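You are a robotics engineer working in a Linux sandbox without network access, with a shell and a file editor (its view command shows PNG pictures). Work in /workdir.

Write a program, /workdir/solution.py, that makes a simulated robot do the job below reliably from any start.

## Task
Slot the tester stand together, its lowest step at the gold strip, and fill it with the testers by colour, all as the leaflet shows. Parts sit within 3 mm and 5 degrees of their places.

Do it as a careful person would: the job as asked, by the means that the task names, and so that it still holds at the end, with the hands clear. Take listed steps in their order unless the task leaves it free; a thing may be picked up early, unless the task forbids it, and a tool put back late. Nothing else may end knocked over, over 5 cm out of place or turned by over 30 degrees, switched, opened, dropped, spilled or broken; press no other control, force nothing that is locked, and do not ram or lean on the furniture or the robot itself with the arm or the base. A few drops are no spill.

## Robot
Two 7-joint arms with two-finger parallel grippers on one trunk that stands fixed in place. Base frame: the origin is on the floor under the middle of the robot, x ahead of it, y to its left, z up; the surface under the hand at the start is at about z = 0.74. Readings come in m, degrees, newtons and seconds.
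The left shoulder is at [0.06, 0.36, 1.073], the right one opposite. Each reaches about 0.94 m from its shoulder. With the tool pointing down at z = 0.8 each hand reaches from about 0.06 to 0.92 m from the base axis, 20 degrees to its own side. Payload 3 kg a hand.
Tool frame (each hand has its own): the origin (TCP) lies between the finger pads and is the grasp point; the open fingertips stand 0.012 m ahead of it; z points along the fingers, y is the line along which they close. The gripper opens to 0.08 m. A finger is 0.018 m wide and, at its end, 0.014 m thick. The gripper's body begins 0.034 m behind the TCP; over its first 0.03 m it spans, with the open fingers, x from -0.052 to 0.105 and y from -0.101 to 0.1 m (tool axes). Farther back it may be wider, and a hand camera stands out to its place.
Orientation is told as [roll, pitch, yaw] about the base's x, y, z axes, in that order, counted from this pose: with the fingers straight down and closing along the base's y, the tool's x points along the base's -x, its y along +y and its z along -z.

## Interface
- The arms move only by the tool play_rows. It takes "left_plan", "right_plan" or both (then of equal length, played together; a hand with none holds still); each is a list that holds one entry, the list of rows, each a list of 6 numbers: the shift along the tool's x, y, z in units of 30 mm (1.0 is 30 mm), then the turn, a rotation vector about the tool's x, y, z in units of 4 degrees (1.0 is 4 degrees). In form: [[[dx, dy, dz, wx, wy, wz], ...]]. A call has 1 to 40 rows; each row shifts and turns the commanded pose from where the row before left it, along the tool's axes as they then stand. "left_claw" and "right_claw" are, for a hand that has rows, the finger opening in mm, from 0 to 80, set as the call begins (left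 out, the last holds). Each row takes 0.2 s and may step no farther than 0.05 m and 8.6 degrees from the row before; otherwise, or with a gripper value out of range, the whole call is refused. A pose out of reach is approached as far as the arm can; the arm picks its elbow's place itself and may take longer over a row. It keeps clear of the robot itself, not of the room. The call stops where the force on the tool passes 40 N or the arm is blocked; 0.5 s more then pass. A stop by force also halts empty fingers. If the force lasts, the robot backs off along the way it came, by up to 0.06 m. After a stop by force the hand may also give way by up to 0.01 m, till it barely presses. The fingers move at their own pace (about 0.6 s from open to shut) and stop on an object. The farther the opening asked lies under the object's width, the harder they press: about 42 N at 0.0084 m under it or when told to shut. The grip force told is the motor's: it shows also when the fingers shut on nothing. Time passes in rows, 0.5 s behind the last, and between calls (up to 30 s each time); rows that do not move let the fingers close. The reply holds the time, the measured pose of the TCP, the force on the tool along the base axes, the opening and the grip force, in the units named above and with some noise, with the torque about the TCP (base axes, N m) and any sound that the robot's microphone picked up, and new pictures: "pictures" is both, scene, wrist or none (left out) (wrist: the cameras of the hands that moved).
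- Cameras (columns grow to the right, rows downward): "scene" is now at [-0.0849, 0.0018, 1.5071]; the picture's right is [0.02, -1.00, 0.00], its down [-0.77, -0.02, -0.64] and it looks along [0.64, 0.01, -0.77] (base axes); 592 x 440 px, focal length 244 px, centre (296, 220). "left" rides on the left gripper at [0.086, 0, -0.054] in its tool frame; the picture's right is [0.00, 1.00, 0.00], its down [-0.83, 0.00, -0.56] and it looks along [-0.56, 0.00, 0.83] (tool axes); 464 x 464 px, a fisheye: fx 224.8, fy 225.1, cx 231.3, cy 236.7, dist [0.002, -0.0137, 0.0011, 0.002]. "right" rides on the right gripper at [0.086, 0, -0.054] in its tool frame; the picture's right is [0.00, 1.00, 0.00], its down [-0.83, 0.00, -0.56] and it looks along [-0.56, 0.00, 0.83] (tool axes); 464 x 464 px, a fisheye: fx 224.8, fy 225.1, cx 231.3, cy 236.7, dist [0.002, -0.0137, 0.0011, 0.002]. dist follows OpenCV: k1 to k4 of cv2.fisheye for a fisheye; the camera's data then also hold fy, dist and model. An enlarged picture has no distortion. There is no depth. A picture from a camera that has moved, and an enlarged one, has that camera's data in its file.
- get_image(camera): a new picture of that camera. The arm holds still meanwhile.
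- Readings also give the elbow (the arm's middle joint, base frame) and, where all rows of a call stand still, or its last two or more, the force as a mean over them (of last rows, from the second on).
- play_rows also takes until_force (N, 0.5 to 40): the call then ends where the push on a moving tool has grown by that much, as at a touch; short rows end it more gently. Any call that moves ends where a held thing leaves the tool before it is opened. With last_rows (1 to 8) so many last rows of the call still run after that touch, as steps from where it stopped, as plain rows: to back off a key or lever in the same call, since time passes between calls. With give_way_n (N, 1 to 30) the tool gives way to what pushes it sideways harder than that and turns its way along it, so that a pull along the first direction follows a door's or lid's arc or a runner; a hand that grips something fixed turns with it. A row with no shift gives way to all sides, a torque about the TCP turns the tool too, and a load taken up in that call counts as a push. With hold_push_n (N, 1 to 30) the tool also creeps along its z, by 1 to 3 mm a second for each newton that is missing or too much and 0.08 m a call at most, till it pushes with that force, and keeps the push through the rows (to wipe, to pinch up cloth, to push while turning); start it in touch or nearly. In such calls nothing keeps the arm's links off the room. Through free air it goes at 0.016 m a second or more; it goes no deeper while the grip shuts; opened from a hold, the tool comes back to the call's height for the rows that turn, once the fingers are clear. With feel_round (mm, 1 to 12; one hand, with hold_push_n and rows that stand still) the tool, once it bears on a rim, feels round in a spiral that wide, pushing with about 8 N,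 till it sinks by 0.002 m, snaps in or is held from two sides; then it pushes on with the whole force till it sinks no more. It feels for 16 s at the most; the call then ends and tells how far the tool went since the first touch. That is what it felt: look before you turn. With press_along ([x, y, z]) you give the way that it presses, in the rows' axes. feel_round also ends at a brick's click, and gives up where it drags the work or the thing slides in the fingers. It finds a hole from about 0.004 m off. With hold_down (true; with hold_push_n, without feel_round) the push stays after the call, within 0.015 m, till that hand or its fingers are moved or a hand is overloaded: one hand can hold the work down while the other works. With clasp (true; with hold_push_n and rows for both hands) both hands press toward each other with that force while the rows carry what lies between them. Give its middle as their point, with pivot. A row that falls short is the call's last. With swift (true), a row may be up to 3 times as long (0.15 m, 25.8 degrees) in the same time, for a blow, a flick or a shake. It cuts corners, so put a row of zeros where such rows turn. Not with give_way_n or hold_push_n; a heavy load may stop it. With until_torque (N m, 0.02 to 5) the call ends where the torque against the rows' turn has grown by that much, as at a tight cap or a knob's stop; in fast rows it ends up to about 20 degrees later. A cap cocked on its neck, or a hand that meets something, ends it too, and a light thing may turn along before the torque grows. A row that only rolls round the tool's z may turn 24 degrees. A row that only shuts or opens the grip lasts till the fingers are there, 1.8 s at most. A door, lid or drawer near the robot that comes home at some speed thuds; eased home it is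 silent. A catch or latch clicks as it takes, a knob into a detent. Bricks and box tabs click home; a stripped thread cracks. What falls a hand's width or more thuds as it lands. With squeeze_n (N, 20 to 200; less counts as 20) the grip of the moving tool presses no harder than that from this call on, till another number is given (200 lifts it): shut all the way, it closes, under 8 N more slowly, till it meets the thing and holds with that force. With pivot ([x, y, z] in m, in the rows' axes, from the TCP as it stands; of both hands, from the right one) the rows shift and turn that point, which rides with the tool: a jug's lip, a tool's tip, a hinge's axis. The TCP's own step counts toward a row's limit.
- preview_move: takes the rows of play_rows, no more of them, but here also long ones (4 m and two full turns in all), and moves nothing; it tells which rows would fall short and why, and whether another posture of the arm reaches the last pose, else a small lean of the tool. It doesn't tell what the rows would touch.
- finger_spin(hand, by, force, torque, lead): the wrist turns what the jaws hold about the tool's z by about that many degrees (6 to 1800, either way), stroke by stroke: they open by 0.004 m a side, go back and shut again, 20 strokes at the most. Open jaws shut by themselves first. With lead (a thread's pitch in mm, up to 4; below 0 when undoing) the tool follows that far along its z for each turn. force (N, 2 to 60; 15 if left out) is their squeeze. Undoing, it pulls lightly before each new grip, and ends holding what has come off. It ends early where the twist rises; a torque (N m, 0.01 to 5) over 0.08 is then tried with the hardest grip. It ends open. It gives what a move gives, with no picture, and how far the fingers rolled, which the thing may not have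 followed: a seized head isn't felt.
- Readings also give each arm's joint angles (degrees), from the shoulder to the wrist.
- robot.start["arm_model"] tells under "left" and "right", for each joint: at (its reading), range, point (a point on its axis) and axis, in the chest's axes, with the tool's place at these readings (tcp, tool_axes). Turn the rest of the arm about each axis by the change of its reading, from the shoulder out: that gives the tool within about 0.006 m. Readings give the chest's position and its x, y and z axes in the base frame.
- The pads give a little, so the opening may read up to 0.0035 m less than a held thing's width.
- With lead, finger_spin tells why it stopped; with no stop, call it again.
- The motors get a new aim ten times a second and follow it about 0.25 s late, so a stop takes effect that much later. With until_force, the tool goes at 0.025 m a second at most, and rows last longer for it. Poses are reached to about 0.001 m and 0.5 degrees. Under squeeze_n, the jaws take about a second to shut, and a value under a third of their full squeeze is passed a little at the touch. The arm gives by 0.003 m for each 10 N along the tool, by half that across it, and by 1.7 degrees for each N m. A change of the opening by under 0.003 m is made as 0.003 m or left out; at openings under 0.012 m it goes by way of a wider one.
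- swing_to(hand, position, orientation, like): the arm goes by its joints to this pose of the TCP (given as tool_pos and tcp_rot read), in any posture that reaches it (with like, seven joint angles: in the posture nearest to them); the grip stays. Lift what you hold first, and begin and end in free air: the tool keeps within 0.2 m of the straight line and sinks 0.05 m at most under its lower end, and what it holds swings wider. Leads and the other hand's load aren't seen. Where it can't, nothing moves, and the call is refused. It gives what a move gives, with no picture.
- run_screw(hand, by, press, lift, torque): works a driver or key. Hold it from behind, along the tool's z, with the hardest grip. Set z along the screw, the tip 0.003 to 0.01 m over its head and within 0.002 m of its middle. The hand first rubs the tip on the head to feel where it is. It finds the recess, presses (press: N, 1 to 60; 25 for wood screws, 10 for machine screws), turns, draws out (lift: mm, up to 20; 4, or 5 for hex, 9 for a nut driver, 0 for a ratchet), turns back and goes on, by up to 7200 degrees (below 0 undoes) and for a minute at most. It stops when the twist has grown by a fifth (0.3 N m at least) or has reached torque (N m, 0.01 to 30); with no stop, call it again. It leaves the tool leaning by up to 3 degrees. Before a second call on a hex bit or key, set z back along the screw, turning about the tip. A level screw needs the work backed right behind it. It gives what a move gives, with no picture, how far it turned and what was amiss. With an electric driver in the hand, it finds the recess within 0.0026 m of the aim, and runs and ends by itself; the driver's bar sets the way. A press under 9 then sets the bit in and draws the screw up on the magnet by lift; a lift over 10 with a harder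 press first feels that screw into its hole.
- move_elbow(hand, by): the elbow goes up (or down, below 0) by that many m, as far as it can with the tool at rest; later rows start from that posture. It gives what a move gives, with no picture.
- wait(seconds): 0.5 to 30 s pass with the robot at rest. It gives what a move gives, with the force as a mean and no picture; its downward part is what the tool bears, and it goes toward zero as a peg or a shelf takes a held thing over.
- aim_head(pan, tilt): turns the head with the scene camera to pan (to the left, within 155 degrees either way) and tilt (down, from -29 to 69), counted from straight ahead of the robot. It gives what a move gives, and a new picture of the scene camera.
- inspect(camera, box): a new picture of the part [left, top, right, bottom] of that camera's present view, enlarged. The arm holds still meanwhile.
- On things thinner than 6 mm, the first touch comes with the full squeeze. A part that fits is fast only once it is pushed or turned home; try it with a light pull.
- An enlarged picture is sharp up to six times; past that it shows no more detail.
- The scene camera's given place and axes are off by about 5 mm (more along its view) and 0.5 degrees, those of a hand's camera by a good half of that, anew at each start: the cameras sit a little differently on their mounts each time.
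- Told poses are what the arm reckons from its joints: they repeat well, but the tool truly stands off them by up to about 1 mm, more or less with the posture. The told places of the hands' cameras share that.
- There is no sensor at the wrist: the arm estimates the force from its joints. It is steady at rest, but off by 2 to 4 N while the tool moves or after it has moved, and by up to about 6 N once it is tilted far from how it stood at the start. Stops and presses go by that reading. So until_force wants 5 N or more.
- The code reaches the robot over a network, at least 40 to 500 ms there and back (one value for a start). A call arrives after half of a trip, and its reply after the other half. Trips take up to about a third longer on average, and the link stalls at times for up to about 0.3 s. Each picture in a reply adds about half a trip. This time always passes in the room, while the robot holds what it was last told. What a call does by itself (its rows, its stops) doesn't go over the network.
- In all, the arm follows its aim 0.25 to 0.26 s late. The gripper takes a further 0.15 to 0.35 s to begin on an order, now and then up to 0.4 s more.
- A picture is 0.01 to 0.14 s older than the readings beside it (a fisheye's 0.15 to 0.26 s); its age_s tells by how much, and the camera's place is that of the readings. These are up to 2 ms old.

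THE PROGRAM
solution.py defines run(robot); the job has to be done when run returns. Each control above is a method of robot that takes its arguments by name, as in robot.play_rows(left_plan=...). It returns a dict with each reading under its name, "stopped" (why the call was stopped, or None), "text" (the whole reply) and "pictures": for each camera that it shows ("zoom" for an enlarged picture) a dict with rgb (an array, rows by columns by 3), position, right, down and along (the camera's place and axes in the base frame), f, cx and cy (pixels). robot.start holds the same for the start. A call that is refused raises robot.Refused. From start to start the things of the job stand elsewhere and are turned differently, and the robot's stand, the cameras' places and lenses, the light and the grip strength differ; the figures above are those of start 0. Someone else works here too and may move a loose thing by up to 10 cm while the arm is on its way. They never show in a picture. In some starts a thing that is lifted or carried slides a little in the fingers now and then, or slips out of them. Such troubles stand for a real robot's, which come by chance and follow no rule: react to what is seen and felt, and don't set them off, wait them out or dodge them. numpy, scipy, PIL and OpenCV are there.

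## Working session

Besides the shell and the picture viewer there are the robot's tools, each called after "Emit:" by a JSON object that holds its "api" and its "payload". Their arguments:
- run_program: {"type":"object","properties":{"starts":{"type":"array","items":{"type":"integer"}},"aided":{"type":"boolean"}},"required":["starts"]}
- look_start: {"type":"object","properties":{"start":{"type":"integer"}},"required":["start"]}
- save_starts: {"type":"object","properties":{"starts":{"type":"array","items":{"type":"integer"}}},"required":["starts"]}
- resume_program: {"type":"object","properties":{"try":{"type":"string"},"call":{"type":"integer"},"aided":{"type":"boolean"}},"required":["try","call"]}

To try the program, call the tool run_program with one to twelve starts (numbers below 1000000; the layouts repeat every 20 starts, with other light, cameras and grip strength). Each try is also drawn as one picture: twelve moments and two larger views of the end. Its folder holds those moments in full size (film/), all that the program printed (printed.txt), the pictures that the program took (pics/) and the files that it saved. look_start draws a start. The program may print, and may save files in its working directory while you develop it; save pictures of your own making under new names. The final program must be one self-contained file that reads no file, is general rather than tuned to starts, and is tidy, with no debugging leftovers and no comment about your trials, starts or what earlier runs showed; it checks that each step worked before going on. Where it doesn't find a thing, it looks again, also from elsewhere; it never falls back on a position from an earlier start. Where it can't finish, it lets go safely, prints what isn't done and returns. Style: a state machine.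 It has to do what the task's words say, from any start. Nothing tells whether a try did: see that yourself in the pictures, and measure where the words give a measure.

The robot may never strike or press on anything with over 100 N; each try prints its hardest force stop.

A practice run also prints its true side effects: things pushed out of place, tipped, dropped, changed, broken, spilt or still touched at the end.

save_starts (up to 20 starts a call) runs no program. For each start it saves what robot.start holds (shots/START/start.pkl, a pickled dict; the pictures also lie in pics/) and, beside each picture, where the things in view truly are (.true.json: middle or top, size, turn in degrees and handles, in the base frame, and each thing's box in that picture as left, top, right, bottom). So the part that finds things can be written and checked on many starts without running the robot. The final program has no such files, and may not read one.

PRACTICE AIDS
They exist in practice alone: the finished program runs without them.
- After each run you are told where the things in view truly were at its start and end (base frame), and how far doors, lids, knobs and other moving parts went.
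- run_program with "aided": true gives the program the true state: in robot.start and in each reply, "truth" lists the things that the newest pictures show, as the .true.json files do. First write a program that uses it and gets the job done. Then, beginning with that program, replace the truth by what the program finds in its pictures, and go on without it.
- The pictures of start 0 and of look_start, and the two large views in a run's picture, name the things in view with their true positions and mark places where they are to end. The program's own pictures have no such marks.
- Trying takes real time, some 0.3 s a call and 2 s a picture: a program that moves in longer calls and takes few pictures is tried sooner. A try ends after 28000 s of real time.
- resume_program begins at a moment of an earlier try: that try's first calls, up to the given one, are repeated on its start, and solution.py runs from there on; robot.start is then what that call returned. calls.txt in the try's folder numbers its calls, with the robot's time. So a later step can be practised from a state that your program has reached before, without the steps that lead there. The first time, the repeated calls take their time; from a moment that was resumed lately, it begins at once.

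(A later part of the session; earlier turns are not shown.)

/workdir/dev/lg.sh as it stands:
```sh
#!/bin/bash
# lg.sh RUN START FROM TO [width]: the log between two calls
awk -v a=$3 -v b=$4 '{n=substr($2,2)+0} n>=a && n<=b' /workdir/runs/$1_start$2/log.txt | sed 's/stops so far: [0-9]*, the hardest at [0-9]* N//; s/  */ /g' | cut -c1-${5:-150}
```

```bash
cd /workdir; dev/lg.sh 022 120 84 140 150 | grep -v "LOOK\|play_ l"
```

```text
147.0 #84 swing l 0 [ 469.4 73.8 1158.3] [ 0.6 -19.7 -90.1] F [1.6 0.4 2. ] gap 79.9 
148.4 #85 fit SIGN pr 2 d [ 0.3 -1. -1.8 0.4 -0. -0.6] q 0.77 150 0.8
153.9 #89 play_ r 1 {'right_claw': 34.0} [ 470. -55.4 1049.2] [ -0.2 -20. 89.9] F [ 1.2 -2.2 0.3] gap 33.7 
155.1 #90 play_ r 3 [ 469.8 -89.8 1143. ] [ -0.3 -20. 89.9] F [ 0.8 -0.1 0.1] gap 33.7 
158.3 #91 swing r 0 [ 360. -600. 1130.1] [ 0. -28. 71.8] F [ 1.9 -0.2 1.1] gap 33.7 
158.3 #91 STATE choose
158.3 #91 STATE take cross brace right turn 0 grip [0] seating True
161.7 #92 swing l 0 [ 359.4 600.8 1129.7] [ 0.1 -27.9 -72. ] F [2.2 0.1 1.1] gap 5.8 
165.7 #93 swing r 0 [ 583.2 -291.7 859.7] [0. 0.1 0.1] F [-0.5 -2.2 0.6] gap 33.7 
167.3 #94 play_ r 3 {'right_claw': 24.0} [ 583.3 -291.8 859.6] [0. 0.1 0.1] F [-0.5 -2.3 0.7] gap 23.8 
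167.3 #94 fit group2 pr 5.0 d [0.1 1.3 0. 0. 0. 0.1] q 0.97 272 0.8
167.3 #94 fit SPRAY pr 5.0 d [ 3.2 0.9 -0. 0. 0. 0. ] q 0.87 166 1.0
167.3 #94 fit DROPPER pr 5.0 d [-0.2 3.1 -0. 0. 0. 0. ] q 1.00 19 0.1
168.8 #95 play_ r 3 [ 583.6 -290.9 811.6] [0. 0.1 0.1] F [ 0.6 -0.2 1.8] gap 23.8 
170.9 #96 play_ r 1 {'until_force': 10} [ 584.3 -290.5 776.2] [0. 0.1 0.1] F [ 0.3 -1.2 1. ] gap 23.8 
172.1 #97 play_ r 1 {'right_claw': 0.0} [ 583.5 -290.6 775.9] [0. 0.1 0.1] F [-0.2 -1.1 0.9] gap 5.4 
173.3 #98 play_ r 3 [ 583.2 -290.5 801. ] [0. 0.1 0.1] F [ 1.2 -1.2 -1.4] gap 5.4 
173.3 #98 STATE put cross brace right turn 0 grip [0] seating True
174.7 #99 play_ r 3 [ 583.6 -290.4 900.4] [0. 0.2 0.1] F [ 0.7 -1.4 -0.6] gap 5.4 
177.1 #100 swing r 0 [538.5 -11.4 900.4] [ 0.2 0.1 -6.6] F [ 0.1 -1.9 0.5] gap 5.4 
178.8 #101 play_ r 2 [538.7 -9.9 901.1] [ 0.2 0.1 -6.7] F [-0.2 -2.2 0.4] gap 5.4 
178.8 #101 fit group17 pr 5.0 d [-0.2 1.9 0. -0. -0. -0.1] q 0.78 622 0.7
180.1 #103 SIDE left 103 f 1030
180.1 #103 fit group17 pr 3 d [ 1.3 -3.9 1.3 -0.1 0.2 -0.2] q 0.65 662 0.7
180.1 #103 fit BRACE pr 1.2 d [ 0.4 0.2 -0. -0.3 0.3 -0.1] q 0.62 178 0.7
180.1 #103 fit BRACE pr 5 d [ 0.4 0.2 -5.9 -0.3 0.3 -0.1] q 0.62 178 0.7
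180.1 #103 fit BRACE pr 5 d [ 0.4 0.2 -12.7 0. -1.4 0. ] q 0.62 177 0.7
180.1 #103 fit BRACE pr 10 d [ 0.4 0.2 -5.9 -0.3 0.3 -0.1] q 0.62 178 0.7
180.1 #103 fit group17 pr 1.2 d [-0. 0. 0.3 -0. -0. -0. ] q 0.80 620 0.7
181.9 #104 play_ r 2 [539.2 -8.3 882. ] [-0.3 -0.4 -6.7] F [-0.6 -0.6 0.1] gap 5.4 
183.4 #105 play_ r 1 {'until_force': 9} [539.5 -8.4 862.6] [-0.3 -0.3 -6.7] F [0.3 0.1 0.1] gap 5.4 
184.4 #106 play_ r 2 [539.5 -8.4 862.7] [-0.3 -0.3 -6.7] F [0.5 0. 0.2] gap 5.4 
184.4 #106 fit group17 pr 5.0 d [ 0.4 -0.5 0. -0. -0. 0. ] q 0.66 537 0.6
185.7 #108 SIDE left 108 f 1035
185.7 #108 fit group17 pr 3 d [ 1. -3. 1.6 -0.1 0.2 -0.2] q 0.65 588 0.6
185.7 #108 fit BRACE pr 1.2 d [ 0. 0.4 -0.3 -0.1 0.3 -0.1] q 0.67 140 0.6
185.7 #108 fit BRACE pr 5 d [-0.5 0.3 -5.6 0.2 1.7 -0. ] q 0.67 144 0.6
185.7 #108 fit BRACE pr 5 d [ -0.2 0.3 -18.1 0. 0.6 -0.1] q 0.69 137 0.6
185.7 #108 fit BRACE pr 10 d [-0.5 0.3 -5.6 0.2 1.7 -0. ] q 0.67 144 0.6
185.7 #108 fit group17 pr 1.2 d [-0.1 0.3 0.9 -0. -0. -0.1] q 0.78 541 0.6
187.5 #109 play_ r 2 [539.4 -8.5 854.7] [-0.3 -0.3 -6.7] F [ 0.4 -0.7 0.7] gap 5.4 
190.0 #110 play_ r 2 {'until_force': 9} [538.2 -7.9 818.9] [-0.3 -0.8 -6.8] F [-3.9 -2.4 4.2] gap 5.4 STOP the force on the tool changed by as much as
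191.0 #111 play_ r 2 [539. -8.5 818.2] [-0.3 -0.1 -6.9] F [-1.7 0.5 1.5] gap 5.4 
192.1 #113 SIDE left 113 f 1040
192.1 #113 fit group17 pr 3 d [ 0.8 -1.7 1.8 -0. 0.2 -0.2] q 0.58 585 0.6
192.1 #113 fit BRACE pr 1.2 d [-0.5 0.2 1.1 0.1 -0.3 0. ] q 0.64 120 0.5
192.1 #113 fit BRACE pr 5 d [ 0.4 0.3 -6.5 0.1 -2.3 -0.1] q 0.68 111 0.5
192.1 #113 fit BRACE pr 5 d [ 0.5 0.3 -13.2 0. -4.6 0.1] q 0.54 111 0.5
192.1 #113 fit BRACE pr 10 d [ 0.4 0.4 -6.8 0.1 -2.4 -0.1] q 0.68 111 0.5
192.1 #113 SLIDE cross brace r False end-home [-0.3 0.3 10. ] miss 10.5 fails 0
194.7 #114 play_ r 6 [539.1 -9.2 878.7] [-0.3 -0.3 -6.8] F [-0.5 -1.3 -1.9] gap 5.4 
194.7 #114 STATE failed cross brace
194.7 #114 STATE choose
194.7 #114 STATE put cross brace right turn 0 grip [0] seating True
195.8 #115 play_ r 2 [539.8 -9.6 928.8] [-0.4 -0.3 -6.8] F [ 1.1 -1.2 0.1] gap 5.4 
196.6 #116 swing r 0 [538.9 -8.7 928.9] [ 0.1 0.3 -6.8] F [ 1.5 -1.7 0.6] gap 5.4 
197.7 #117 play_ r 2 [539. -8.7 928.9] [ 0.1 0.3 -6.9] F [ 1.5 -1.7 0.7] gap 5.4 
197.7 #117 fit group17 pr 5.0 d [ 0.1 -0.4 0. -0. -0. 0. ] q 0.61 669 0.8
198.9 #119 SIDE left 119 f 1023
198.9 #119 fit group17 pr 3 d [ 1. -3.2 1. -0.1 0.2 -0.2] q 0.64 667 0.7
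198.9 #119 fit BRACE pr 1.2 d [-0.2 0.4 0.2 0. -0.2 -0.1] q 0.57 155 0.6
198.9 #119 fit BRACE pr 5 d [-0.2 0.5 -5.9 -0. -0.4 -0.1] q 0.58 156 0.6
198.9 #119 fit BRACE pr 5 d [ 0.3 0.4 -13. 0.1 -3.3 0.1] q 0.49 155 0.6
198.9 #119 fit BRACE pr 10 d [-0.2 0.5 -6.1 -0. -0.6 -0.1] q 0.57 156 0.6
198.9 #119 fit group17 pr 1.2 d [-0.1 0.1 0.3 -0. -0. -0. ] q 0.59 667 0.8
201.0 #120 play_ r 3 [539.2 -9.8 882.2] [ 0.1 0.3 -6.9] F [ 1.5 -1.9 1.8] gap 5.4 
202.4 #121 play_ r 1 {'until_force': 9} [538.8 -9.3 861.9] [ 0.1 0.3 -6.9] F [ 1. -1.8 2.1] gap 5.4 
203.4 #122 play_ r 2 [538.8 -9.3 862.2] [ 0.1 0.3 -6.9] F [ 1. -1.8 2.1] gap 5.4 
203.4 #122 fit group17 pr 5.0 d [-0.2 0.1 0. -0. -0. -0. ] q 0.45 541 0.6
203.4 #122 fit group17 pr 16 d [-0.2 0.1 0. -0. -0. 0. ] q 0.44 541 0.6
203.4 #122 fit PLINTH pr 5 d [-2. 1.7 0. -0. -0. -1.7] q 0.47 451 0.8
203.4 #122 fit PLINTH pr 5 d [ 1.8 2.2 0. -0. -0. -1.8] q 0.65 381 0.8
203.4 #122 fit PLINTH pr 5 d [ 5.3 -0.8 -0. -0. -0. 3.9] q 0.32 582 0.9
203.4 #122 find plinth True [588. -25. 766. -6.8] near
205.4 #124 SIDE left 124 f 1035
205.4 #124 fit group17 pr 3 d [ 1.1 -2.7 1.5 -0. 0.2 -0.1] q 0.65 587 0.6
205.4 #124 fit BRACE pr 1.2 d [-0.4 0.2 0.6 0.2 -0.2 -0.1] q 0.66 148 0.6
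205.4 #124 fit BRACE pr 5 d [ 0.3 0.3 -6.2 0. -2.2 -0.1] q 0.63 144 0.6
205.4 #124 fit BRACE pr 5 d [ 0.3 0.3 -13.6 0.1 -3.7 0.1] q 0.58 144 0.6
205.4 #124 fit BRACE pr 10 d [ 0.3 0.3 -6.2 0. -2.2 -0.2] q 0.63 144 0.6
205.4 #124 fit group17 pr 1.2 d [-0.3 0.3 0.7 -0. -0. -0. ] q 0.51 541 0.6
207.2 #125 play_ r 2 [538.8 -9.1 855.3] [ 0.1 0.3 -6.9] F [ 0.8 -2. 2.4] gap 5.4 
209.1 #126 play_ r 2 {'until_force': 9} [539.8 -8.7 837.8] [ 0. 0.8 -6.6] F [ 2.7 -0.9 -1.2] gap 5.4 STOP the force on the tool changed by as much as 
210.1 #127 play_ r 2 [539. -8.9 837.3] [-0.1 0.5 -6.6] F [ 3.7 -0.8 -0.3] gap 5.4 
211.2 #129 SIDE left 129 f 1040
211.2 #129 fit group17 pr 3 d [ 0.2 -3.2 0.8 -0. -0. 0.2] q 0.59 530 0.5
211.2 #129 fit BRACE pr 1.2 d [-0.4 0.5 0.2 0.1 1.7 -0.2] q 0.47 151 0.6
211.2 #129 fit BRACE pr 5 d [-0.4 0.5 -6.3 0.2 1.9 -0.2] q 0.47 151 0.6
211.2 #129 fit BRACE pr 5 d [ -0.3 0.5 -18.2 0.2 1.9 -0.2] q 0.47 151 0.6
211.2 #129 fit BRACE pr 10 d [-0.4 0.5 -6.4 0.2 1.9 -0.2] q 0.47 151 0.6
211.2 #129 SLIDE cross brace r False end-home [ 0.3 0. 28.2] miss 31.2 fails 1
214.0 #130 play_ r 7 [538.3 -8.9 898.2] [ 0. 0.3 -6.6] F [ 0.9 -2. -0.5] gap 5.4 
214.0 #130 STATE failed cross brace
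214.0 #130 STATE choose
214.0 #130 STATE put cross brace right turn 0 grip [0] seating True
214.9 #131 play_ r 1 [538.4 -9.2 937.4] [-0.1 0.3 -6.6] F [ 0.3 -0.9 -2.1] gap 5.4 
215.8 #132 swing r 0 [539.4 -10. 937.4] [ 0.2 -1.4 -7. ] F [ 0.1 -0.7 -0.8] gap 5.4 
216.8 #133 play_ r 2 [539.4 -9.8 937.6] [ 0.2 -1.4 -7. ] F [-0.1 -0.7 -0.8] gap 5.4 
216.8 #133 fit group17 pr 5.0 d [ 0. 0. 0. -0. -0. 0.1] q 0.59 711 0.8
216.8 #133 fit group17 pr 16 d [ 0. 0. 0. -0. -0. 0.1] q 0.59 711 0.8
218.3 #135 SIDE left 135 f 1023
218.3 #135 fit group17 pr 3 d [ 1.3 -3.7 0.7 -0.1 0.2 -0.3] q 0.62 667 0.7
218.3 #135 fit BRACE pr 1.2 d [-0. 0.5 -1.7 -0.1 0.9 -0.2] q 0.58 160 0.7
218.3 #135 fit BRACE pr 5 d [-0.3 0.5 -7.6 -0. 2.2 -0.1] q 0.52 164 0.7
218.3 #135 fit BRACE pr 5 d [ -0.5 -0.3 -11.9 -0. -0.6 -0.5] q 0.48 135 0.6
218.3 #135 fit BRACE pr 10 d [-0.3 0.5 -7.6 0. 2.4 -0.1] q 0.52 164 0.7
218.3 #135 fit group17 pr 1.2 d [-0.1 0.1 0.3 -0. -0. -0. ] q 0.60 708 0.8
220.3 #136 play_ r 3 [538.8 -9. 880.1] [ 0.2 -0.9 -7. ] F [-0.5 -1.3 1.1] gap 5.4 
221.7 #137 play_ r 1 {'until_force': 9} [538.6 -9.8 860.5] [ 0.2 -0.9 -7. ] F [-0.3 -0.7 0.9] gap 5.4 
222.8 #138 play_ r 2 [538.6 -9.9 860.3] [ 0.2 -0.9 -7. ] F [-0.4 -0.6 1.1] gap 5.4 
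222.8 #138 fit group17 pr 5.0 d [ 0. 0. 0. -0. -0. 0.1] q 0.49 537 0.6
222.8 #138 fit group17 pr 16 d [ 0. 0. 0. -0. -0. 0.1] q 0.49 537 0.6
222.8 #138 fit PLINTH pr 5 d [-1.7 1.4 0. -0. -0. -1.6] q 0.49 450 0.8
222.8 #138 fit PLINTH pr 5 d [ 3.1 -12.7 -0. -0. -0. 3.8] q 0.30 589 0.9
222.8 #138 fit PLINTH pr 5 d [ 8.4 -6.9 -0. 0. -0. -1.6] q 0.25 576 0.9
222.8 #138 find plinth True [556.5 -21.4 766. -6.6] near
224.7 #140 SIDE left 140 f 1026
224.7 #140 fit group17 pr 3 d [-2.1 -3.7 0.3 0.1 -0. 0.1] q 0.29 633 0.6
224.7 #140 fit BRACE pr 1.2 d [-0.4 0.4 -1. -0.3 1.4 -0.1] q 0.79 139 0.6
224.7 #140 fit BRACE pr 5 d [-0.4 0.4 -7.3 -0.3 1.6 -0.1] q 0.55 137 0.6
224.7 #140 fit BRACE pr 5 d [ -0.6 0.4 -19.3 -0.3 1.6 -0.1] q 0.55 138 0.6
224.7 #140 fit BRACE pr 10 d [-0.4 0.4 -7.4 -0.3 1.6 -0.1] q 0.55 137 0.6
224.7 #140 fit group17 pr 1.2 d [-0.1 0.4 0.7 -0. -0. 0. ] q 0.36 535 0.6
224.7 #140 STATE failed cross brace
224.7 #140 STATE choose
224.7 #140 STATE put cross brace right turn 0 grip [0] seating True
```

```bash
cd /workdir && wc -l src/*.py && cat dev/build.sh && cat src/00_head.py src/10_shapes.py
```

```text
   99 src/00_head.py
  228 src/10_shapes.py
  239 src/20_vision.py
  146 src/25_finding.py
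   85 src/30_kinematics.py
  132 src/40_arms.py
  264 src/50_world.py
  227 src/60_planning.py
  389 src/70_job.py
 1809 total
#!/bin/bash
# usage: build.sh [extra dev files...]
cd /workdir; cat src/*.py "$@" > solution.py; python3 -c "import ast;ast.parse(open('solution.py').read())" && wc -l solution.py
"""Slot the tester stand together and fill it with the testers, as its leaflet shows.

The job runs as a state machine (class Job). Things are found by their colours and then measured by
fitting their edges in the pictures; each one is measured again in the fingers and in its seat.
Lengths are in millimetres and angles in degrees; a pose is a 4 x 4 matrix in the base frame.
"""
from dataclasses import dataclass
from functools import cache, cached_property

import cv2
import numpy as np
from scipy.optimize import least_squares
from scipy.spatial import cKDTree
from scipy.spatial.transform import Rotation

TABLE_Z = 740.0


# ---------------------------------------------------------------------------------------------------
# Poses
# ---------------------------------------------------------------------------------------------------

def frame(position=(0, 0, 0), axes=None):
    pose = np.eye(4)
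    pose[:3, 3] = position
    if axes is not None:
        pose[:3, :3] = axes
    return pose


def shift(x=0.0, y=0.0, z=0.0):
    return frame((x, y, z))


def turn(x=0.0, y=0.0, z=0.0):
    """A turn by a rotation vector."""
    return frame(axes=Rotation.from_rotvec([x, y, z], degrees=True).as_matrix())


def nudge(change):
    """The pose for six numbers: a shift and a rotation vector."""
    return shift(*change[:3]) @ turn(*change[3:6])


def change_of(pose):
    """The six numbers of a pose; the reverse of nudge."""
    return np.r_[pose[:3, 3], Rotation.from_matrix(pose[:3, :3]).as_rotvec(degrees=True)]


def inverse(pose):
    return frame(-pose[:3, :3].T @ pose[:3, 3], pose[:3, :3].T)


def apply(pose, points):
    return np.asarray(points, float) @ pose[:3, :3].T + pose[:3, 3]


def yaw_of(pose):
    """How far a pose is turned about the vertical, judged by its y axis."""
    return np.degrees(np.arctan2(-pose[0, 1], pose[1, 1]))


def tilt_of(pose):
    return np.degrees(np.arccos(np.clip(pose[2, 2], -1, 1)))


def raised(pose, height):
    return shift(z=height) @ pose


def distance(a, b):
    return float(np.linalg.norm(a[:3, 3] - b[:3, 3]))


def angle_between(a, b):
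    return float(np.linalg.norm(change_of(inverse(a) @ b)[3:]))


def unit(vectors):
    vectors = np.asarray(vectors, float)
    return vectors / np.maximum(np.linalg.norm(vectors, axis=-1, keepdims=True), 1e-9)


def grid(*axes):
    return np.stack(np.meshgrid(*axes, indexing="ij"), -1).reshape(-1, len(axes))


def slab(x0, x1, y0, y1, z, step=22):
    return grid(*[np.linspace(a, b, int((b - a) / step) + 1) for a, b in ((x0, x1), (y0, y1))], [z])


def circle(radius, count=24, centre=(0, 0)):
    angles = np.arange(count) * 2 * np.pi / count
    return np.c_[np.cos(angles), np.sin(angles)] * radius + centre


def rectangle(x0, x1, y0, y1):
    return np.array([(x0, y0), (x1, y0), (x1, y1), (x0, y1)], float)


# ---------------------------------------------------------------------------------------------------
# Shapes: edges for the cameras, solids for hiding and for keeping clear
# ---------------------------------------------------------------------------------------------------

@dataclass
class Solid:
    """A box, its upright edges rounded by radius (a cylinder where it has no width of its own)."""
    pose: np.ndarray
    half: np.ndarray
    radius: float = 0.0

    def moved(self, pose):
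        return Solid(pose @ self.pose, self.half, self.radius)

    @property
    def extent(self):
        return self.half + (self.radius, self.radius, 0)

    def distance(self, points):
        excess = np.abs((points - self.pose[:3, 3]) @ self.pose[:3, :3]) - self.half
        x, y, z = excess[..., 0], excess[..., 1], excess[..., 2]
        side = np.hypot(np.maximum(x, 0), np.maximum(y, 0)) + np.minimum(np.maximum(x, y), 0) - self.radius
        return np.hypot(np.maximum(side, 0), np.maximum(z, 0)) + np.minimum(np.maximum(side, z), 0)

    def hides(self, eye, points, grow=0.0):
        """Which of the points lie behind this solid as seen from eye."""
        start = (eye - self.pose[:3, 3]) @ self.pose[:3, :3]
        ray = (points - eye) @ self.pose[:3, :3]
        ray = np.where(np.abs(ray) < 1e-9, 1e-9, ray)
        near, far = (-self.extent - grow - start) / ray, (self.extent + grow - start) / ray
        enter, leave = np.minimum(near, far).max(-1), np.maximum(near, far).min(-1)
        return (enter < leave) & (enter < 1) & (leave > 0)

    def skin(self, step):
        """Points all over the surface."""
        points = grid(*[np.linspace(-e, e, int(np.ceil(2 * e / step)) + 1) for e in self.extent])
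        points = points[(np.abs(points) > self.extent - 1e-6).any(1)]
        if self.radius:
            points[:, :2] *= np.minimum(1, self.radius / np.maximum(np.hypot(*points[:, :2].T), 1e-6))[:, None]
        return apply(self.pose, points)


def box(x0, x1, y0, y1, z0, z1):
    low, high = np.array([x0, y0, z0], float), np.array([x1, y1, z1], float)
    return Solid(frame((low + high) / 2), np.abs(high - low) / 2)


def cylinder(radius, z0, z1):
    return Solid(shift(z=(z0 + z1) / 2), np.array([0, 0, abs(z1 - z0) / 2]), radius)


def moved(solids, pose):
    return [solid.moved(pose) for solid in solids]


def clearance(points, solids):
    """The least distance from each set of points (last axis but one) to the solids."""
    least = np.full(points.shape[:-2], 200.0)
    low, high = points.reshape(-1, 3).min(0), points.reshape(-1, 3).max(0)
    for solid in solids:
        reach = np.abs(solid.pose[:3, :3]) @ solid.extent + 60
        if (solid.pose[:3, 3] > low - reach).all() and (solid.pose[:3, 3] < high + reach).all():
            least = np.minimum(least, solid.distance(points).min(-1))
    return least


class Shape:
    """A flat-faced part. Each edge sample is a point, a tangent and the normals of its two faces."""

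    def __init__(self, solids=()):
        self.solids = list(solids)
        self.samples = np.zeros((0, 4, 3))

    def line(self, a, b, face, other_face, step=4.0, least=1):
        a, b = np.array(a, float), np.array(b, float)
        count = max(least, int(np.linalg.norm(b - a) / step))
        shares = (np.arange(count) + 1) / (count + 1) if least > 1 else (np.arange(count) + 0.5) / count
        rows = [(a + share * (b - a), unit(b - a), face, other_face) for share in shares]
        self.samples = np.concatenate([self.samples, np.array(rows, float)])

    def prism(self, outline, low, high, upright=False):
        """An anticlockwise outline in x, y drawn out along z, or (upright) one in x, z drawn out along y."""
        order = [0, 2, 1] if upright else [0, 1, 2]
        outline = np.array(outline, float)
        sides = np.roll(outline, -1, 0) - outline
        normals = np.c_[unit(sides[:, ::-1] * (1, -1)), np.zeros(len(sides))][:, order]
        axis = np.eye(3)[2][order]
        for i, (corner, side) in enumerate(zip(outline, sides)):
            ends = [np.r_[corner, level][order] for level in (low, high)]
            self.line(*ends, normals[i - 1], normals[i], step=3.0, least=4)
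            if np.hypot(*side) > 4:
                for end, face in zip(ends, (-axis, axis)):
                    self.line(end, end + np.r_[side, 0][order], normals[i], face)
        return self

    def rim(self, outline, z, up=1):
        """The outline of an opening or an inlay in a level face."""
        for a, b in zip(outline, np.roll(outline, -1, 0)):
            self.line((*a, z), (*b, z), (0, 0, up), (0, 0, up), step=3.0)
        return self

    def add(self, other, pose):
        samples = other.samples @ pose[:3, :3].T
        samples[:, 0] += pose[:3, 3]
        self.samples = np.concatenate([self.samples, samples])
        self.solids += moved(other.solids, pose)
        return self

    def edges(self, eye):
        """Points and tangents of the edges that show from eye."""
        points, tangents = self.samples[:, 0], self.samples[:, 1]
        facing = np.einsum("nk,nfk->nf", unit(eye - points), self.samples[:, 2:])
        grazing = (facing.min(1) > 0) & (facing.min(1) < 0.06)
        seen = (facing.max(1) > 0.01) & ~grazing
        for solid in self.solids:
            seen &= ~solid.hides(eye, points + 0.3 * self.samples[:, 2:].sum(1), grow=-0.1)
        return points[seen], tangents[seen]

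    @cached_property
    def skin(self):
        return np.concatenate([solid.skin(10) for solid in self.solids])


class Turned(Shape):
    """A round part, by its outline of (radius, z) from the foot up; its colour changes at the heights in bands."""

    def __init__(self, outline, bands, solids):
        super().__init__(solids)
        self.outline, self.bands = np.array(outline, float), bands
        self.radius, self.height = self.outline.max(0)

    def edges(self, eye):
        corners, sides = self.outline[:-1], np.diff(self.outline, axis=0)
        bearing, span = np.arctan2(eye[1], eye[0]), np.hypot(*eye[:2])
        slant = sides[:, 1] * corners[:, 0] + sides[:, 0] * (eye[2] - corners[:, 1])
        limbs = np.arccos(np.clip(slant / np.maximum(sides[:, 1] * span, 1e-6), -1, 1))  # how far round each side shows
        samples = [(0, 0, 0, 0, 0, 0)]  # radius, z and angle, and the tangent outward, upward and round
        for index, (corner, side, limb) in enumerate(zip(corners, sides, limbs)):
            count = int(np.hypot(*side) / 2.5 + 0.3) * (0.2 < limb < np.pi - 0.2)
            samples += [(*(corner + side * (k + 0.5) / count), way * limb, *unit(side), 0) for k in range(count) for way in (-1, 1)]
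            first, last = sorted((limbs[index - 1], limb))
            first = 0.0 if corner[1] in self.bands else first
            count = int((last - first) * corner[0] / 1.5 + 0.5)
            samples += [(*corner, way * (first + (last - first) * (k + 0.5) / count), 0, 0, 1) for k in range(count) for way in (-1, 1)]
        radius, z, angle, outward, upward, around = np.array(samples[1:]).T
        cos, sin = np.cos(bearing + angle), np.sin(bearing + angle)
        points = np.c_[radius * cos, radius * sin, z]
        tangents = np.c_[outward * cos - around * sin, outward * sin + around * cos, upward]
        rays = points[:, None] + unit(eye - points)[:, None] * np.arange(1, 90, 1.5)[:, None]
        inside = np.interp(rays[..., 2], self.outline[:, 1], self.outline[:, 0]) - np.hypot(rays[..., 0], rays[..., 1])
        seen = inside.max(1) < 0.2
        return points[seen], tangents[seen]


CHAMFER = 1.5
CHEEK_X = 108.3  # how far each cheek stands from the stand's middle
STEPS = ((-73, 20), (-15, 52), (43, 84))  # middle and height of the cheek's steps


def tab(middle, width, foot, height):
    """The outline of a chamfered tab, from right to left."""
    right, left, top, ease = middle + width / 2, middle - width / 2, foot + height, CHAMFER
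    return [(right, foot), (right, top - ease), (right - ease, top), (left + ease, top), (left, top - ease), (left, foot)]


def notch(middle, width, mouth, depth):
    """The outline of a notch with a chamfered mouth, from right to left; it opens upward if depth > 0."""
    right, left, ease = middle + width / 2, middle - width / 2, np.sign(depth) * CHAMFER
    return [(right + CHAMFER, mouth), (right, mouth - ease), (right, mouth - depth),
            (left, mouth - depth), (left, mouth - ease), (left - CHAMFER, mouth)]


def make_cheek():
    """x runs from the low front to the post at the back; z = 0 is the shoulder above the tenon."""
    outline = [(-102, 0), (-80, 0), (-80, -12.5), (-78.5, -14), (78.5, -14), (80, -12.5), (80, 0), (102, 0), (102, 135)]
    outline += notch(87, 7, 135, 22) + [(72, 135)]
    solids = [box(-80, 80, -4.5, 4.5, -14, 0), box(72, 102, -4.5, 4.5, 0, 135)]
    for middle, height in STEPS[::-1]:
        outline += [(middle + 29, height)] + (notch(5, 7, height, 20) if height == 52 else [])
        outline += tab(middle, 20, height, 12) + [(middle - 29, height)]
        solids += [box(middle - 29, middle + 29, -4.5, 4.5, 0, height),
                   box(middle - 10, middle + 10, -4.5, 4.5, height, height + 11)]
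    return Shape(solids).prism(outline, -4.5, 4.5, upright=True)


def make_board(height, notch_depth):
    """The brace or the sign, standing on its notched edge."""
    outline = [(-125, 0)] + notch(-CHEEK_X, 10, 0, -notch_depth)[::-1] + notch(CHEEK_X, 10, 0, -notch_depth)[::-1]
    outline += [(125, 0), (125, height), (-125, height)]
    return Shape([box(-125, 125, -3, 3, 0, height)]).prism(outline, -3, 3, upright=True)


def make_shelf(pockets, radius):
    shape = Shape([box(-125, 125, -27, 27, 0, 12)]).prism(rectangle(-125, 125, -27, 27), 0, 12)
    for x in (-CHEEK_X, CHEEK_X):
        hole = rectangle(x - 5, x + 5, -10.5, 10.5)
        shape.rim(hole, 12).rim(hole, 0, up=-1)
    for x in pockets:
        shape.rim(circle(radius, 32, (x, 0)), 12)
    return shape


def make_plinth():
    """z = 0 is the top; the gold strip runs along the front, at -y."""
    shape = Shape([box(-135, 135, -112, 112, -26, 0)]).prism(rectangle(-135, 135, -112, 112), -26, 0)
    for x in (-CHEEK_X, CHEEK_X):
        shape.rim(rectangle(x - 5, x + 5, -75.5, 85.5), 0)
    shape.rim(rectangle(-90, 90, -110, -100), 0)
    x, y, z = shape.samples[:, 0].T
    shape.samples = shape.samples[(y > -111) | (abs(x) > 94) | (z < -1)]  # the strip outshines the edge beside it
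    return shape


BOTTLE_POCKETS, POT_POCKETS = (-75, -25, 25, 75), (-64.1, 0, 64.1)
PLINTH, CHEEK, BRACE, SIGN = make_plinth(), make_cheek(), make_board(40, 20), make_board(110, 14)
BOTTLE_SHELF, POT_SHELF = make_shelf(BOTTLE_POCKETS, 14.85), make_shelf(POT_POCKETS, 21)
BOTTLE = [(0, 0), (13.1, 0), (13.8, 0.7), (13.8, 51.5), (9.5, 57), (9.5, 58)]
SPRAY = Turned(BOTTLE + [(9.5, 69.2), (9.6, 87), (8.6, 88), (0, 88)], (58, 69.2), [cylinder(14, 0, 55), cylinder(9.5, 55, 88)])
DROPPER = Turned(BOTTLE + [(9.5, 70), (5.1, 70), (5.1, 77), (5.8, 84), (5.2, 88.3), (2.5, 89.2), (0, 89.2)], (58, 70),
                 [cylinder(14, 0, 55), cylinder(9.5, 55, 70), cylinder(6, 70, 89)])
POT = Turned([(0, 0), (18.7, 0), (20.2, 1.5), (20.2, 40), (19.2, 41), (0, 41)], (), [cylinder(20, 0, 41)])
RACK = Shape([box(-135, 135, -95, 95, -20, 0)]).prism(rectangle(-135, 135, -95, 95), -20, 0)
RACK_SLOTS = ((CHEEK, shift(y=75)), (CHEEK, shift(y=25)), (BRACE, shift(0, -25, -14)), (SIGN, shift(0, -75, -14)))

LEAFLET_FACE = turn(y=30)
LEAFLET = Shape([box(0, 195, -212, 212, 0, 4)])
LEAFLET.add(Shape([box(0, 4, -212, 212, 0, 304)]).prism(rectangle(0, 4, -212, 212), 0, 304), LEAFLET_FACE)
```

```bash
cd /workdir && cat src/70_job.py
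```

```text
# ---------------------------------------------------------------------------------------------------
# The job
# ---------------------------------------------------------------------------------------------------

MOST_STEPS = 120    # for the whole job
DRAG_PUSH = 16      # N on the plinth while it is drawn over the table
SEARCH_SPOTS = ((400, -480), (400, 480), (640, -520), (640, 520), (400, -170), (400, 170), (720, -170), (720, 170))
RETRY_SHIFTS = ((0, 0), (0, 0), (1.2, 0), (-1.2, 0), (0, 1), (0, -1), (2.2, 0), (-2.2, 0))  # along a thing that caught, and across


class Job:
    """A state machine: each state is a method that returns the next one."""

    def __init__(self, robot):
        self.link = Link(robot)
        self.left, self.right = self.arms = [Arm(self.link, side) for side in ("left", "right")]
        self.world = World()
        self.planner = Planner(self.world, self.arms)
        self.head_eye = View(robot.start["pictures"]["scene"]).eye
        self.scene_correction = np.eye(4)
        self.plan = None
        self.workplace = None  # where the plinth is to be drawn
        self.surveyed = False
        self.steps = 0

    def run(self):
        state = self.survey
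        while state:
            try:
                state = state()
            except (Stopped, self.link.robot.Refused):
                state = self.recover

    # -- States -------------------------------------------------------------------------------------

    def survey(self):
        """Find the things from the head, and set all three cameras right against the plinth."""
        world = self.world
        whole, *scene = self.scene_views()
        world.table = table_outline(whole)
        for thing in (world.plinth, world.rack, world.leaflet):
            world.find(thing, scene)
        if world.plinth.local is None and not self.look_for([world.plinth]):
            return self.finish
        for arm in self.arms:
            self.calibrate(arm)
        self.scene_correction, _ = fit_camera([scene], world.plinth.pose, (5, 5, 7, 0.5, 0.5, 0.5), 0.3, world.solids([world.plinth]))
        for thing in world.things[1:]:
            world.find(thing, scene)
        self.look_for(world.missing(), from_head=False)
        self.workplace = self.planner.workplace()
        self.surveyed = True
        return self.choose

    def choose(self):
        """Plan the next step."""
        world, planner = self.world, self.planner
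        world.note_losses()
        waiting = world.waiting()
        self.steps += 1
        if not waiting or waiting[0].failures >= MOST_FAILURES or self.steps > MOST_STEPS:
            return self.finish
        thing, sign = waiting[0], world.sign
        free = [arm for arm in self.arms if not world.children(arm)]
        for held in world.held():
            if held is thing or held is not sign:
                return self.choose_for_held(held, held is thing and self.workplace is None)
        if thing.local is None:
            return self.search
        if self.workplace is not None:
            return self.clear(planner.plinth_way(self.workplace), 12, world.loose_testers(), free) or self.draw_plinth
        if thing is world.brace and sign.parent is world.rack:
            self.plan = planner.plan(sign, free, [])
            return self.take if self.plan else self.failed(thing)
        self.plan = planner.plan_seating(thing, free)
        if self.plan:
            return self.take
        others = [tester for tester in world.loose_testers() if tester is not thing]
        self.plan = planner.plan_seating(thing, self.arms, others)
        if self.plan and self.plan.arm not in free:
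            return self.hand_over
        if self.plan:
            return self.clear(planner.hand_space(self.plan), 30, others, free) or self.failed(thing)
        thing.failures += 1
        if not thing.is_round or max(planner.seating_room(thing, arm, [world.plinth.pose])[0] for arm in free) < LEAST_ROOM:
            self.workplace = planner.workplace()
            return self.choose
        reach = planner.plan(thing, free, [], ignoring=others)
        return self.set_aside(thing, free) or reach and self.clear(planner.hand_space(reach), 30, others, free) or self.choose

    def choose_for_held(self, thing, seating):
        """Plan where a thing that is in the fingers goes."""
        planner = self.planner
        self.plan = planner.plan_held(thing, planner.seat_goals(thing), True) if seating else None
        if self.plan:
            return self.put
        thing.failures += seating
        if thing is self.world.sign:
            return self.hand_over
        self.plan = planner.plan_held(thing, planner.spare_goals(thing), False)
        return self.lay_down if self.plan else self.finish

    def clear(self, space, gap, testers, arms):
        """Plan to set aside a tester that is within gap of the points in space, the nearest first; None if none can be."""
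        gaps = {tester: clearance(space, moved(tester.shape.solids, tester.pose)) for tester in testers}
        for tester in sorted(testers, key=gaps.get):
            if gaps[tester] < gap and self.set_aside(tester, arms, space):
                return self.take
        return None

    def set_aside(self, thing, arms, keep_clear=()):
        """Plan to put a tester elsewhere on the table: out of the way, or where an arm can take it; None if it can't be."""
        self.plan = self.planner.plan(thing, arms, self.planner.spare_goals(thing, keep_clear))
        return self.take if self.plan else None

    def failed(self, thing):
        thing.failures += 1
        if self.plan and self.plan.thing is thing:
            thing.bad_tries += ((self.plan.arm, self.plan.grip, self.plan.turn),)
        return self.choose

    def search(self):
        """Look all over the table for the next thing."""
        thing = self.world.waiting()[0]
        if not self.look_for([thing]):
            thing.failures += MOST_FAILURES // 3
        return self.choose

    def draw_plinth(self):
        """Draw the plinth over the table by one of its slots, to where all its seats are in reach."""
        world, plinth = self.world, self.world.plinth
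        drag = self.planner.plan_drag(self.workplace, [arm for arm in self.arms if not world.children(arm)])
        plinth.failures += 1
        if not drag or plinth.failures > MOST_FAILURES:
            self.workplace = None
            return self.choose
        arm, hook = drag
        hover = raised(plinth.pose @ hook, 110)
        self.park(self.other(arm))
        self.travel(arm, hover)
        view = arm.look(hover, opening=80)
        if world.track_around(self.workplace[:3, 3], view, plinth) and distance(raised(plinth.pose @ hook, 110), hover) < 10:
            arm.glide(raised(plinth.pose @ hook, 12), step=25, rest=1)
            arm.glide(raised(plinth.pose @ hook, -3), until_force=8)
            arm.drag((self.workplace - plinth.pose)[:2, 3], DRAG_PUSH)
            plinth.set(shift(*(arm.pose - plinth.pose @ hook)[:2, 3]) @ plinth.pose)
            world.track(plinth, arm.look(raised(arm.aim, 100)))
        self.workplace = self.planner.workplace()
        return self.choose

    def take(self):
        """Look at the thing from close above, grip it and lift it."""
        world, plan = self.world, self.plan
        arm, thing = plan.arm, plan.thing
        self.park(self.other(arm))
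        hover = self.hover_over(plan)
        self.travel(arm, hover)
        view = arm.look(hover, opening=plan.grip.opening)
        if not world.track_around(hover[:3, 3], view, thing.parent or thing):
            if thing.parent is None:
                thing.forget()
            return self.failed(thing)
        if distance(self.hover_over(plan), hover) > 15 or not self.planner.is_clear(plan) or not self.grasp(plan):
            return self.failed(thing)
        arm.glide(raised(arm.aim, 25), step=10)
        return self.choose if plan.goal is None else self.put if plan.seating else self.lay_down

    def hand_over(self):
        """Pass the sign to the other hand."""
        sign = self.world.sign
        giver, taker = sign.parent, self.other(sign.parent)
        meeting = shift(470, 0, 960) @ turn(z=90 if giver is self.right else -90)
        self.park(taker)
        self.travel(giver, meeting @ inverse(sign.local))
        if not self.world.measure_hold(sign, self.with_side_view(giver.look(meeting @ inverse(sign.local)), giver, sign)):
            return self.failed(sign)
        plan = Plan(sign, taker, sign.grips[0], 180)
        hover = self.hover_over(plan)
        self.travel(taker, hover @ shift(z=-60))
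        view = taker.look(hover, opening=plan.grip.opening)
        hand = moved(fingers(giver.gap) + PALM, giver.pose)
        sign.set(fit_pose(SIGN, [view], sign.pose, (2, 2, 1.5, 0.3, 0.5, 0.5), hand).pose, giver)
        leaver = taker
        if self.grasp(plan):
            giver.set_fingers(plan.grip.opening + 10)
            leaver = giver
        leaver.glide(leaver.aim @ shift(z=-100))
        self.park(leaver)
        return self.choose if leaver is giver else self.failed(sign)

    def put(self):
        """Carry the thing over its seat, line it up by the camera, slide it down and let go."""
        world, plan = self.world, self.plan
        arm, thing = plan.arm, plan.thing
        self.park(self.other(arm))
        goal = expected = world.plinth.pose @ plan.goal
        self.travel(arm, raised(goal, thing.depth + 40) @ inverse(thing.local))
        for stage in range(2):
            low = raised(goal, thing.depth + 14) @ inverse(thing.local)
            if stage:
                arm.glide(raised(low, arm.aim[2, 3] - low[2, 3]), raised(low, 20), step=30)
                arm.glide(low, until_force=9)
            view = arm.look()
            if not world.track(world.plinth, view) or not world.measure_hold(thing, self.with_side_view(view, arm, thing)):
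                return self.failed(thing)
            goal = world.measure_seat(thing, plan.goal, view)
            if distance(goal, expected) > 12:
                return self.failed(thing)
        if not self.slide_in(plan, goal):
            thing.catches += 1
            arm.glide(raised(arm.aim, thing.depth + 20), step=10)
            return self.failed(thing)
        arm.set_fingers(plan.grip.release)
        thing.parent, thing.local = world.plinth, plan.goal
        return self.check

    def check(self):
        """Back away and see whether the thing stands in its seat."""
        world, plan = self.world, self.plan
        arm, thing = plan.arm, plan.thing
        for _ in range(2):
            view = arm.look(raised(arm.aim, 55), step=20)
            world.track(world.plinth, view)
            fit = world.measure_seated(thing, self.with_side_view(view, arm, thing))
            if fit.quality > 0.45 and thing.height_over(fit.pose, thing.pose) < 5.5:
                return self.choose
        if fit.quality > 0.45:
            thing.set(fit.pose)
        else:
            thing.forget()
        return self.failed(thing)

    def lay_down(self):
        """Stand the held thing on the table, or back in the rack."""
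        plan = self.plan
        arm, thing = plan.arm, plan.thing
        self.park(self.other(arm))
        self.travel(arm, raised(plan.goal, thing.depth + 40) @ inverse(thing.local))
        self.world.measure_hold(thing, [arm.look()])
        if arm.is_empty:
            return self.failed(thing)
        arm.glide(*[raised(plan.goal, thing.depth + height) @ inverse(thing.local) for height in (40, 6)], step=30)
        arm.glide(raised(plan.goal, -4) @ inverse(thing.local), until_force=9)
        arm.set_fingers(plan.grip.release)
        thing.set(plan.goal, self.world.rack if thing in self.world.racked else None)
        arm.glide(raised(arm.aim, 55), step=20)
        return self.choose

    def recover(self):
        """After a stop or a refusal: see what the hands still hold, and start the step anew."""
        self.steps += 5
        for arm in self.arms:
            arm.aim = arm.pose
        if self.steps > MOST_STEPS + 20:
            return self.report
        if not self.surveyed:
            return self.survey if self.steps < MOST_STEPS else self.finish
        return self.failed(self.plan.thing) if self.plan else self.choose

    def finish(self):
        """Set down what the hands still hold, and take them away."""
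        self.world.note_losses()
        for thing in self.world.held():
            self.plan = self.planner.plan_held(thing, self.planner.spare_goals(thing), False)
            if self.plan:
                return self.lay_down
        for arm in self.arms:
            self.park(arm)
        return self.report

    def report(self):
        undone = [thing.name for thing in self.world.unseated()]
        print("Not done: " + ", ".join(undone) if undone else "The stand is built and filled.")

    # -- Moves --------------------------------------------------------------------------------------

    def other(self, arm):
        return self.right if arm is self.left else self.left

    def travel(self, arm, goal):
        """Rise, and swing over to a pose at or above the goal."""
        if distance(arm.aim, goal) > 3 or angle_between(arm.aim, goal) > 2:
            start, swings = self.planner.route(arm, goal)
            if distance(start, arm.aim) > 1:
                arm.glide(start)
            for poses, joints in swings:
                arm.swing(poses, joints)

    def park(self, arm):
        """Take a hand to its own side, from where its camera overlooks the table."""
        side = 1 if arm is self.left else -1
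        pose = tool_pose((360, side * 600, 1130), -side * 72, 28)
        if distance(arm.aim, pose) > 10:
            self.travel(arm, pose)

    def hover_over(self, plan):
        """The pose over the grip at which the fingertips are well above the thing and any tester."""
        top = max(apply(plan.thing.pose, plan.thing.shape.skin)[:, 2].max() - 40 * (plan.thing.shape is CHEEK), TABLE_Z + 90)
        return raised(plan.pick, top + 30 - plan.pick[2, 3])

    def grasp(self, plan):
        """Go down from the hover and shut the fingers; tells whether they hold the thing."""
        arm, grip, hover = plan.arm, plan.grip, self.hover_over(plan)
        arm.glide(hover, raised(plan.pick, min(36, hover[2, 3] - plan.pick[2, 3])), step=25)
        arm.glide(plan.pick, until_force=10)
        if distance(arm.pose, plan.pick) < 4:
            arm.set_fingers(0)
            if abs(arm.gap + 0.8 - grip.width) < 2.5:
                plan.thing.set(plan.thing.pose @ turn(z=plan.turn), arm)
                plan.thing.grip, plan.thing.grasped = grip, plan.thing.local
                return True
            arm.set_fingers(grip.opening)
        arm.glide(hover)
        return False

    def slide_in(self, plan, goal):
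        """Lower the held thing to its goal; tells whether it got there."""
        arm, thing = plan.arm, plan.thing
        aside = shift(*RETRY_SHIFTS[thing.catches % len(RETRY_SHIFTS)])
        way = [*(thing.entry or [shift(z=thing.depth + 6)]), shift(z=-2.5)]
        way = [goal @ aside @ pose @ inverse(thing.local) for pose in way]
        arm.glide(way[0], rest=1)
        arm.glide(*way[1:], until_force=14 if thing in self.world.shelves else 9)
        if not thing.is_round:
            views = self.with_side_view(arm.look(), arm, thing)
            return self.world.measure_hold(thing, views) and thing.height_over(thing.pose, goal) < 4
        if thing.height_over(thing.pose, goal) > 4:
            arm.feel_for_pocket()
        return not arm.is_empty and thing.height_over(thing.pose, goal) < 4

    # -- Looks --------------------------------------------------------------------------------------

    def head_view(self):
        return View(self.link.call("aim_head", pan=0, tilt=50)["pictures"]["scene"], self.scene_correction)

    def scene_views(self):
        """The head's whole view, and the table's left and right half enlarged, with the arms out of the way."""
        for arm in self.arms:
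            self.park(arm)
        whole = self.head_view()
        halves = [np.array([(200, y, TABLE_Z) for y in ys] + [(950, y, 900) for y in ys]) for ys in ((-20, 580), (-580, 20))]
        return [whole] + [self.link.close_up("scene", whole, half) for half in halves]

    def with_side_view(self, view, arm, thing):
        """An upright board is edge-on to the hand that works it: add a view from the head or the other hand."""
        if thing not in self.world.racked:
            return [view]
        other, pose = self.other(arm), thing.pose
        eyes = {"scene": self.head_eye, other.side: other.pose[:3, 3]}
        camera = max(eyes, key=lambda name: abs(unit(eyes[name] - pose[:3, 3]) @ pose[:3, 1]))
        whole = self.head_view() if camera == "scene" else other.look()
        points = np.concatenate([apply(shown.pose, 1.1 * shown.shape.skin) for shown in (thing, self.world.plinth)])
        return [view, self.world.align(self.link.close_up(camera, whole, points, arm.solids + whole.hand))]

    def look_at(self, arm, point, yaw, height):
        self.park(self.other(arm))
        self.travel(arm, self.planner.viewpoint(arm, point, yaw, height))
        return arm.look()

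    def look_for(self, things, from_head=True):
        """Look from the head and then from place after place, till the things are found; tells whether they are."""
        for spot in [None] * from_head + list(SEARCH_SPOTS):
            if all(thing.local is not None for thing in things):
                break
            if spot is None:
                views = self.scene_views()[1:]
            else:
                arm = self.left if spot[1] > 0 else self.right
                views = [self.look_at(self.other(arm) if self.world.children(arm) else arm, spot, 0, 270)]
            for thing in self.world.missing():
                self.world.find(thing, views)
        return all(thing.local is not None for thing in things)

    def calibrate(self, arm):
        """Set a hand's camera right by looking at the plinth from three sides."""
        plinth = self.world.plinth
        for height in (200, 230, 180):
            shots = [[self.look_at(arm, plinth.pose[:3, 3], yaw, height)] for yaw in (-40, 40, 120)]
            correction, fit = fit_camera(shots, plinth.pose, (4, 4, 4, 0.4, 0.4, 0.4), 8, self.world.solids([plinth]))
            if fit.quality > 0.85:
                arm.camera_correction = correction
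                plinth.set(fit.pose)
                return
            self.world.find(plinth, shots[-1])


def run(robot):
    Job(robot).run()
```

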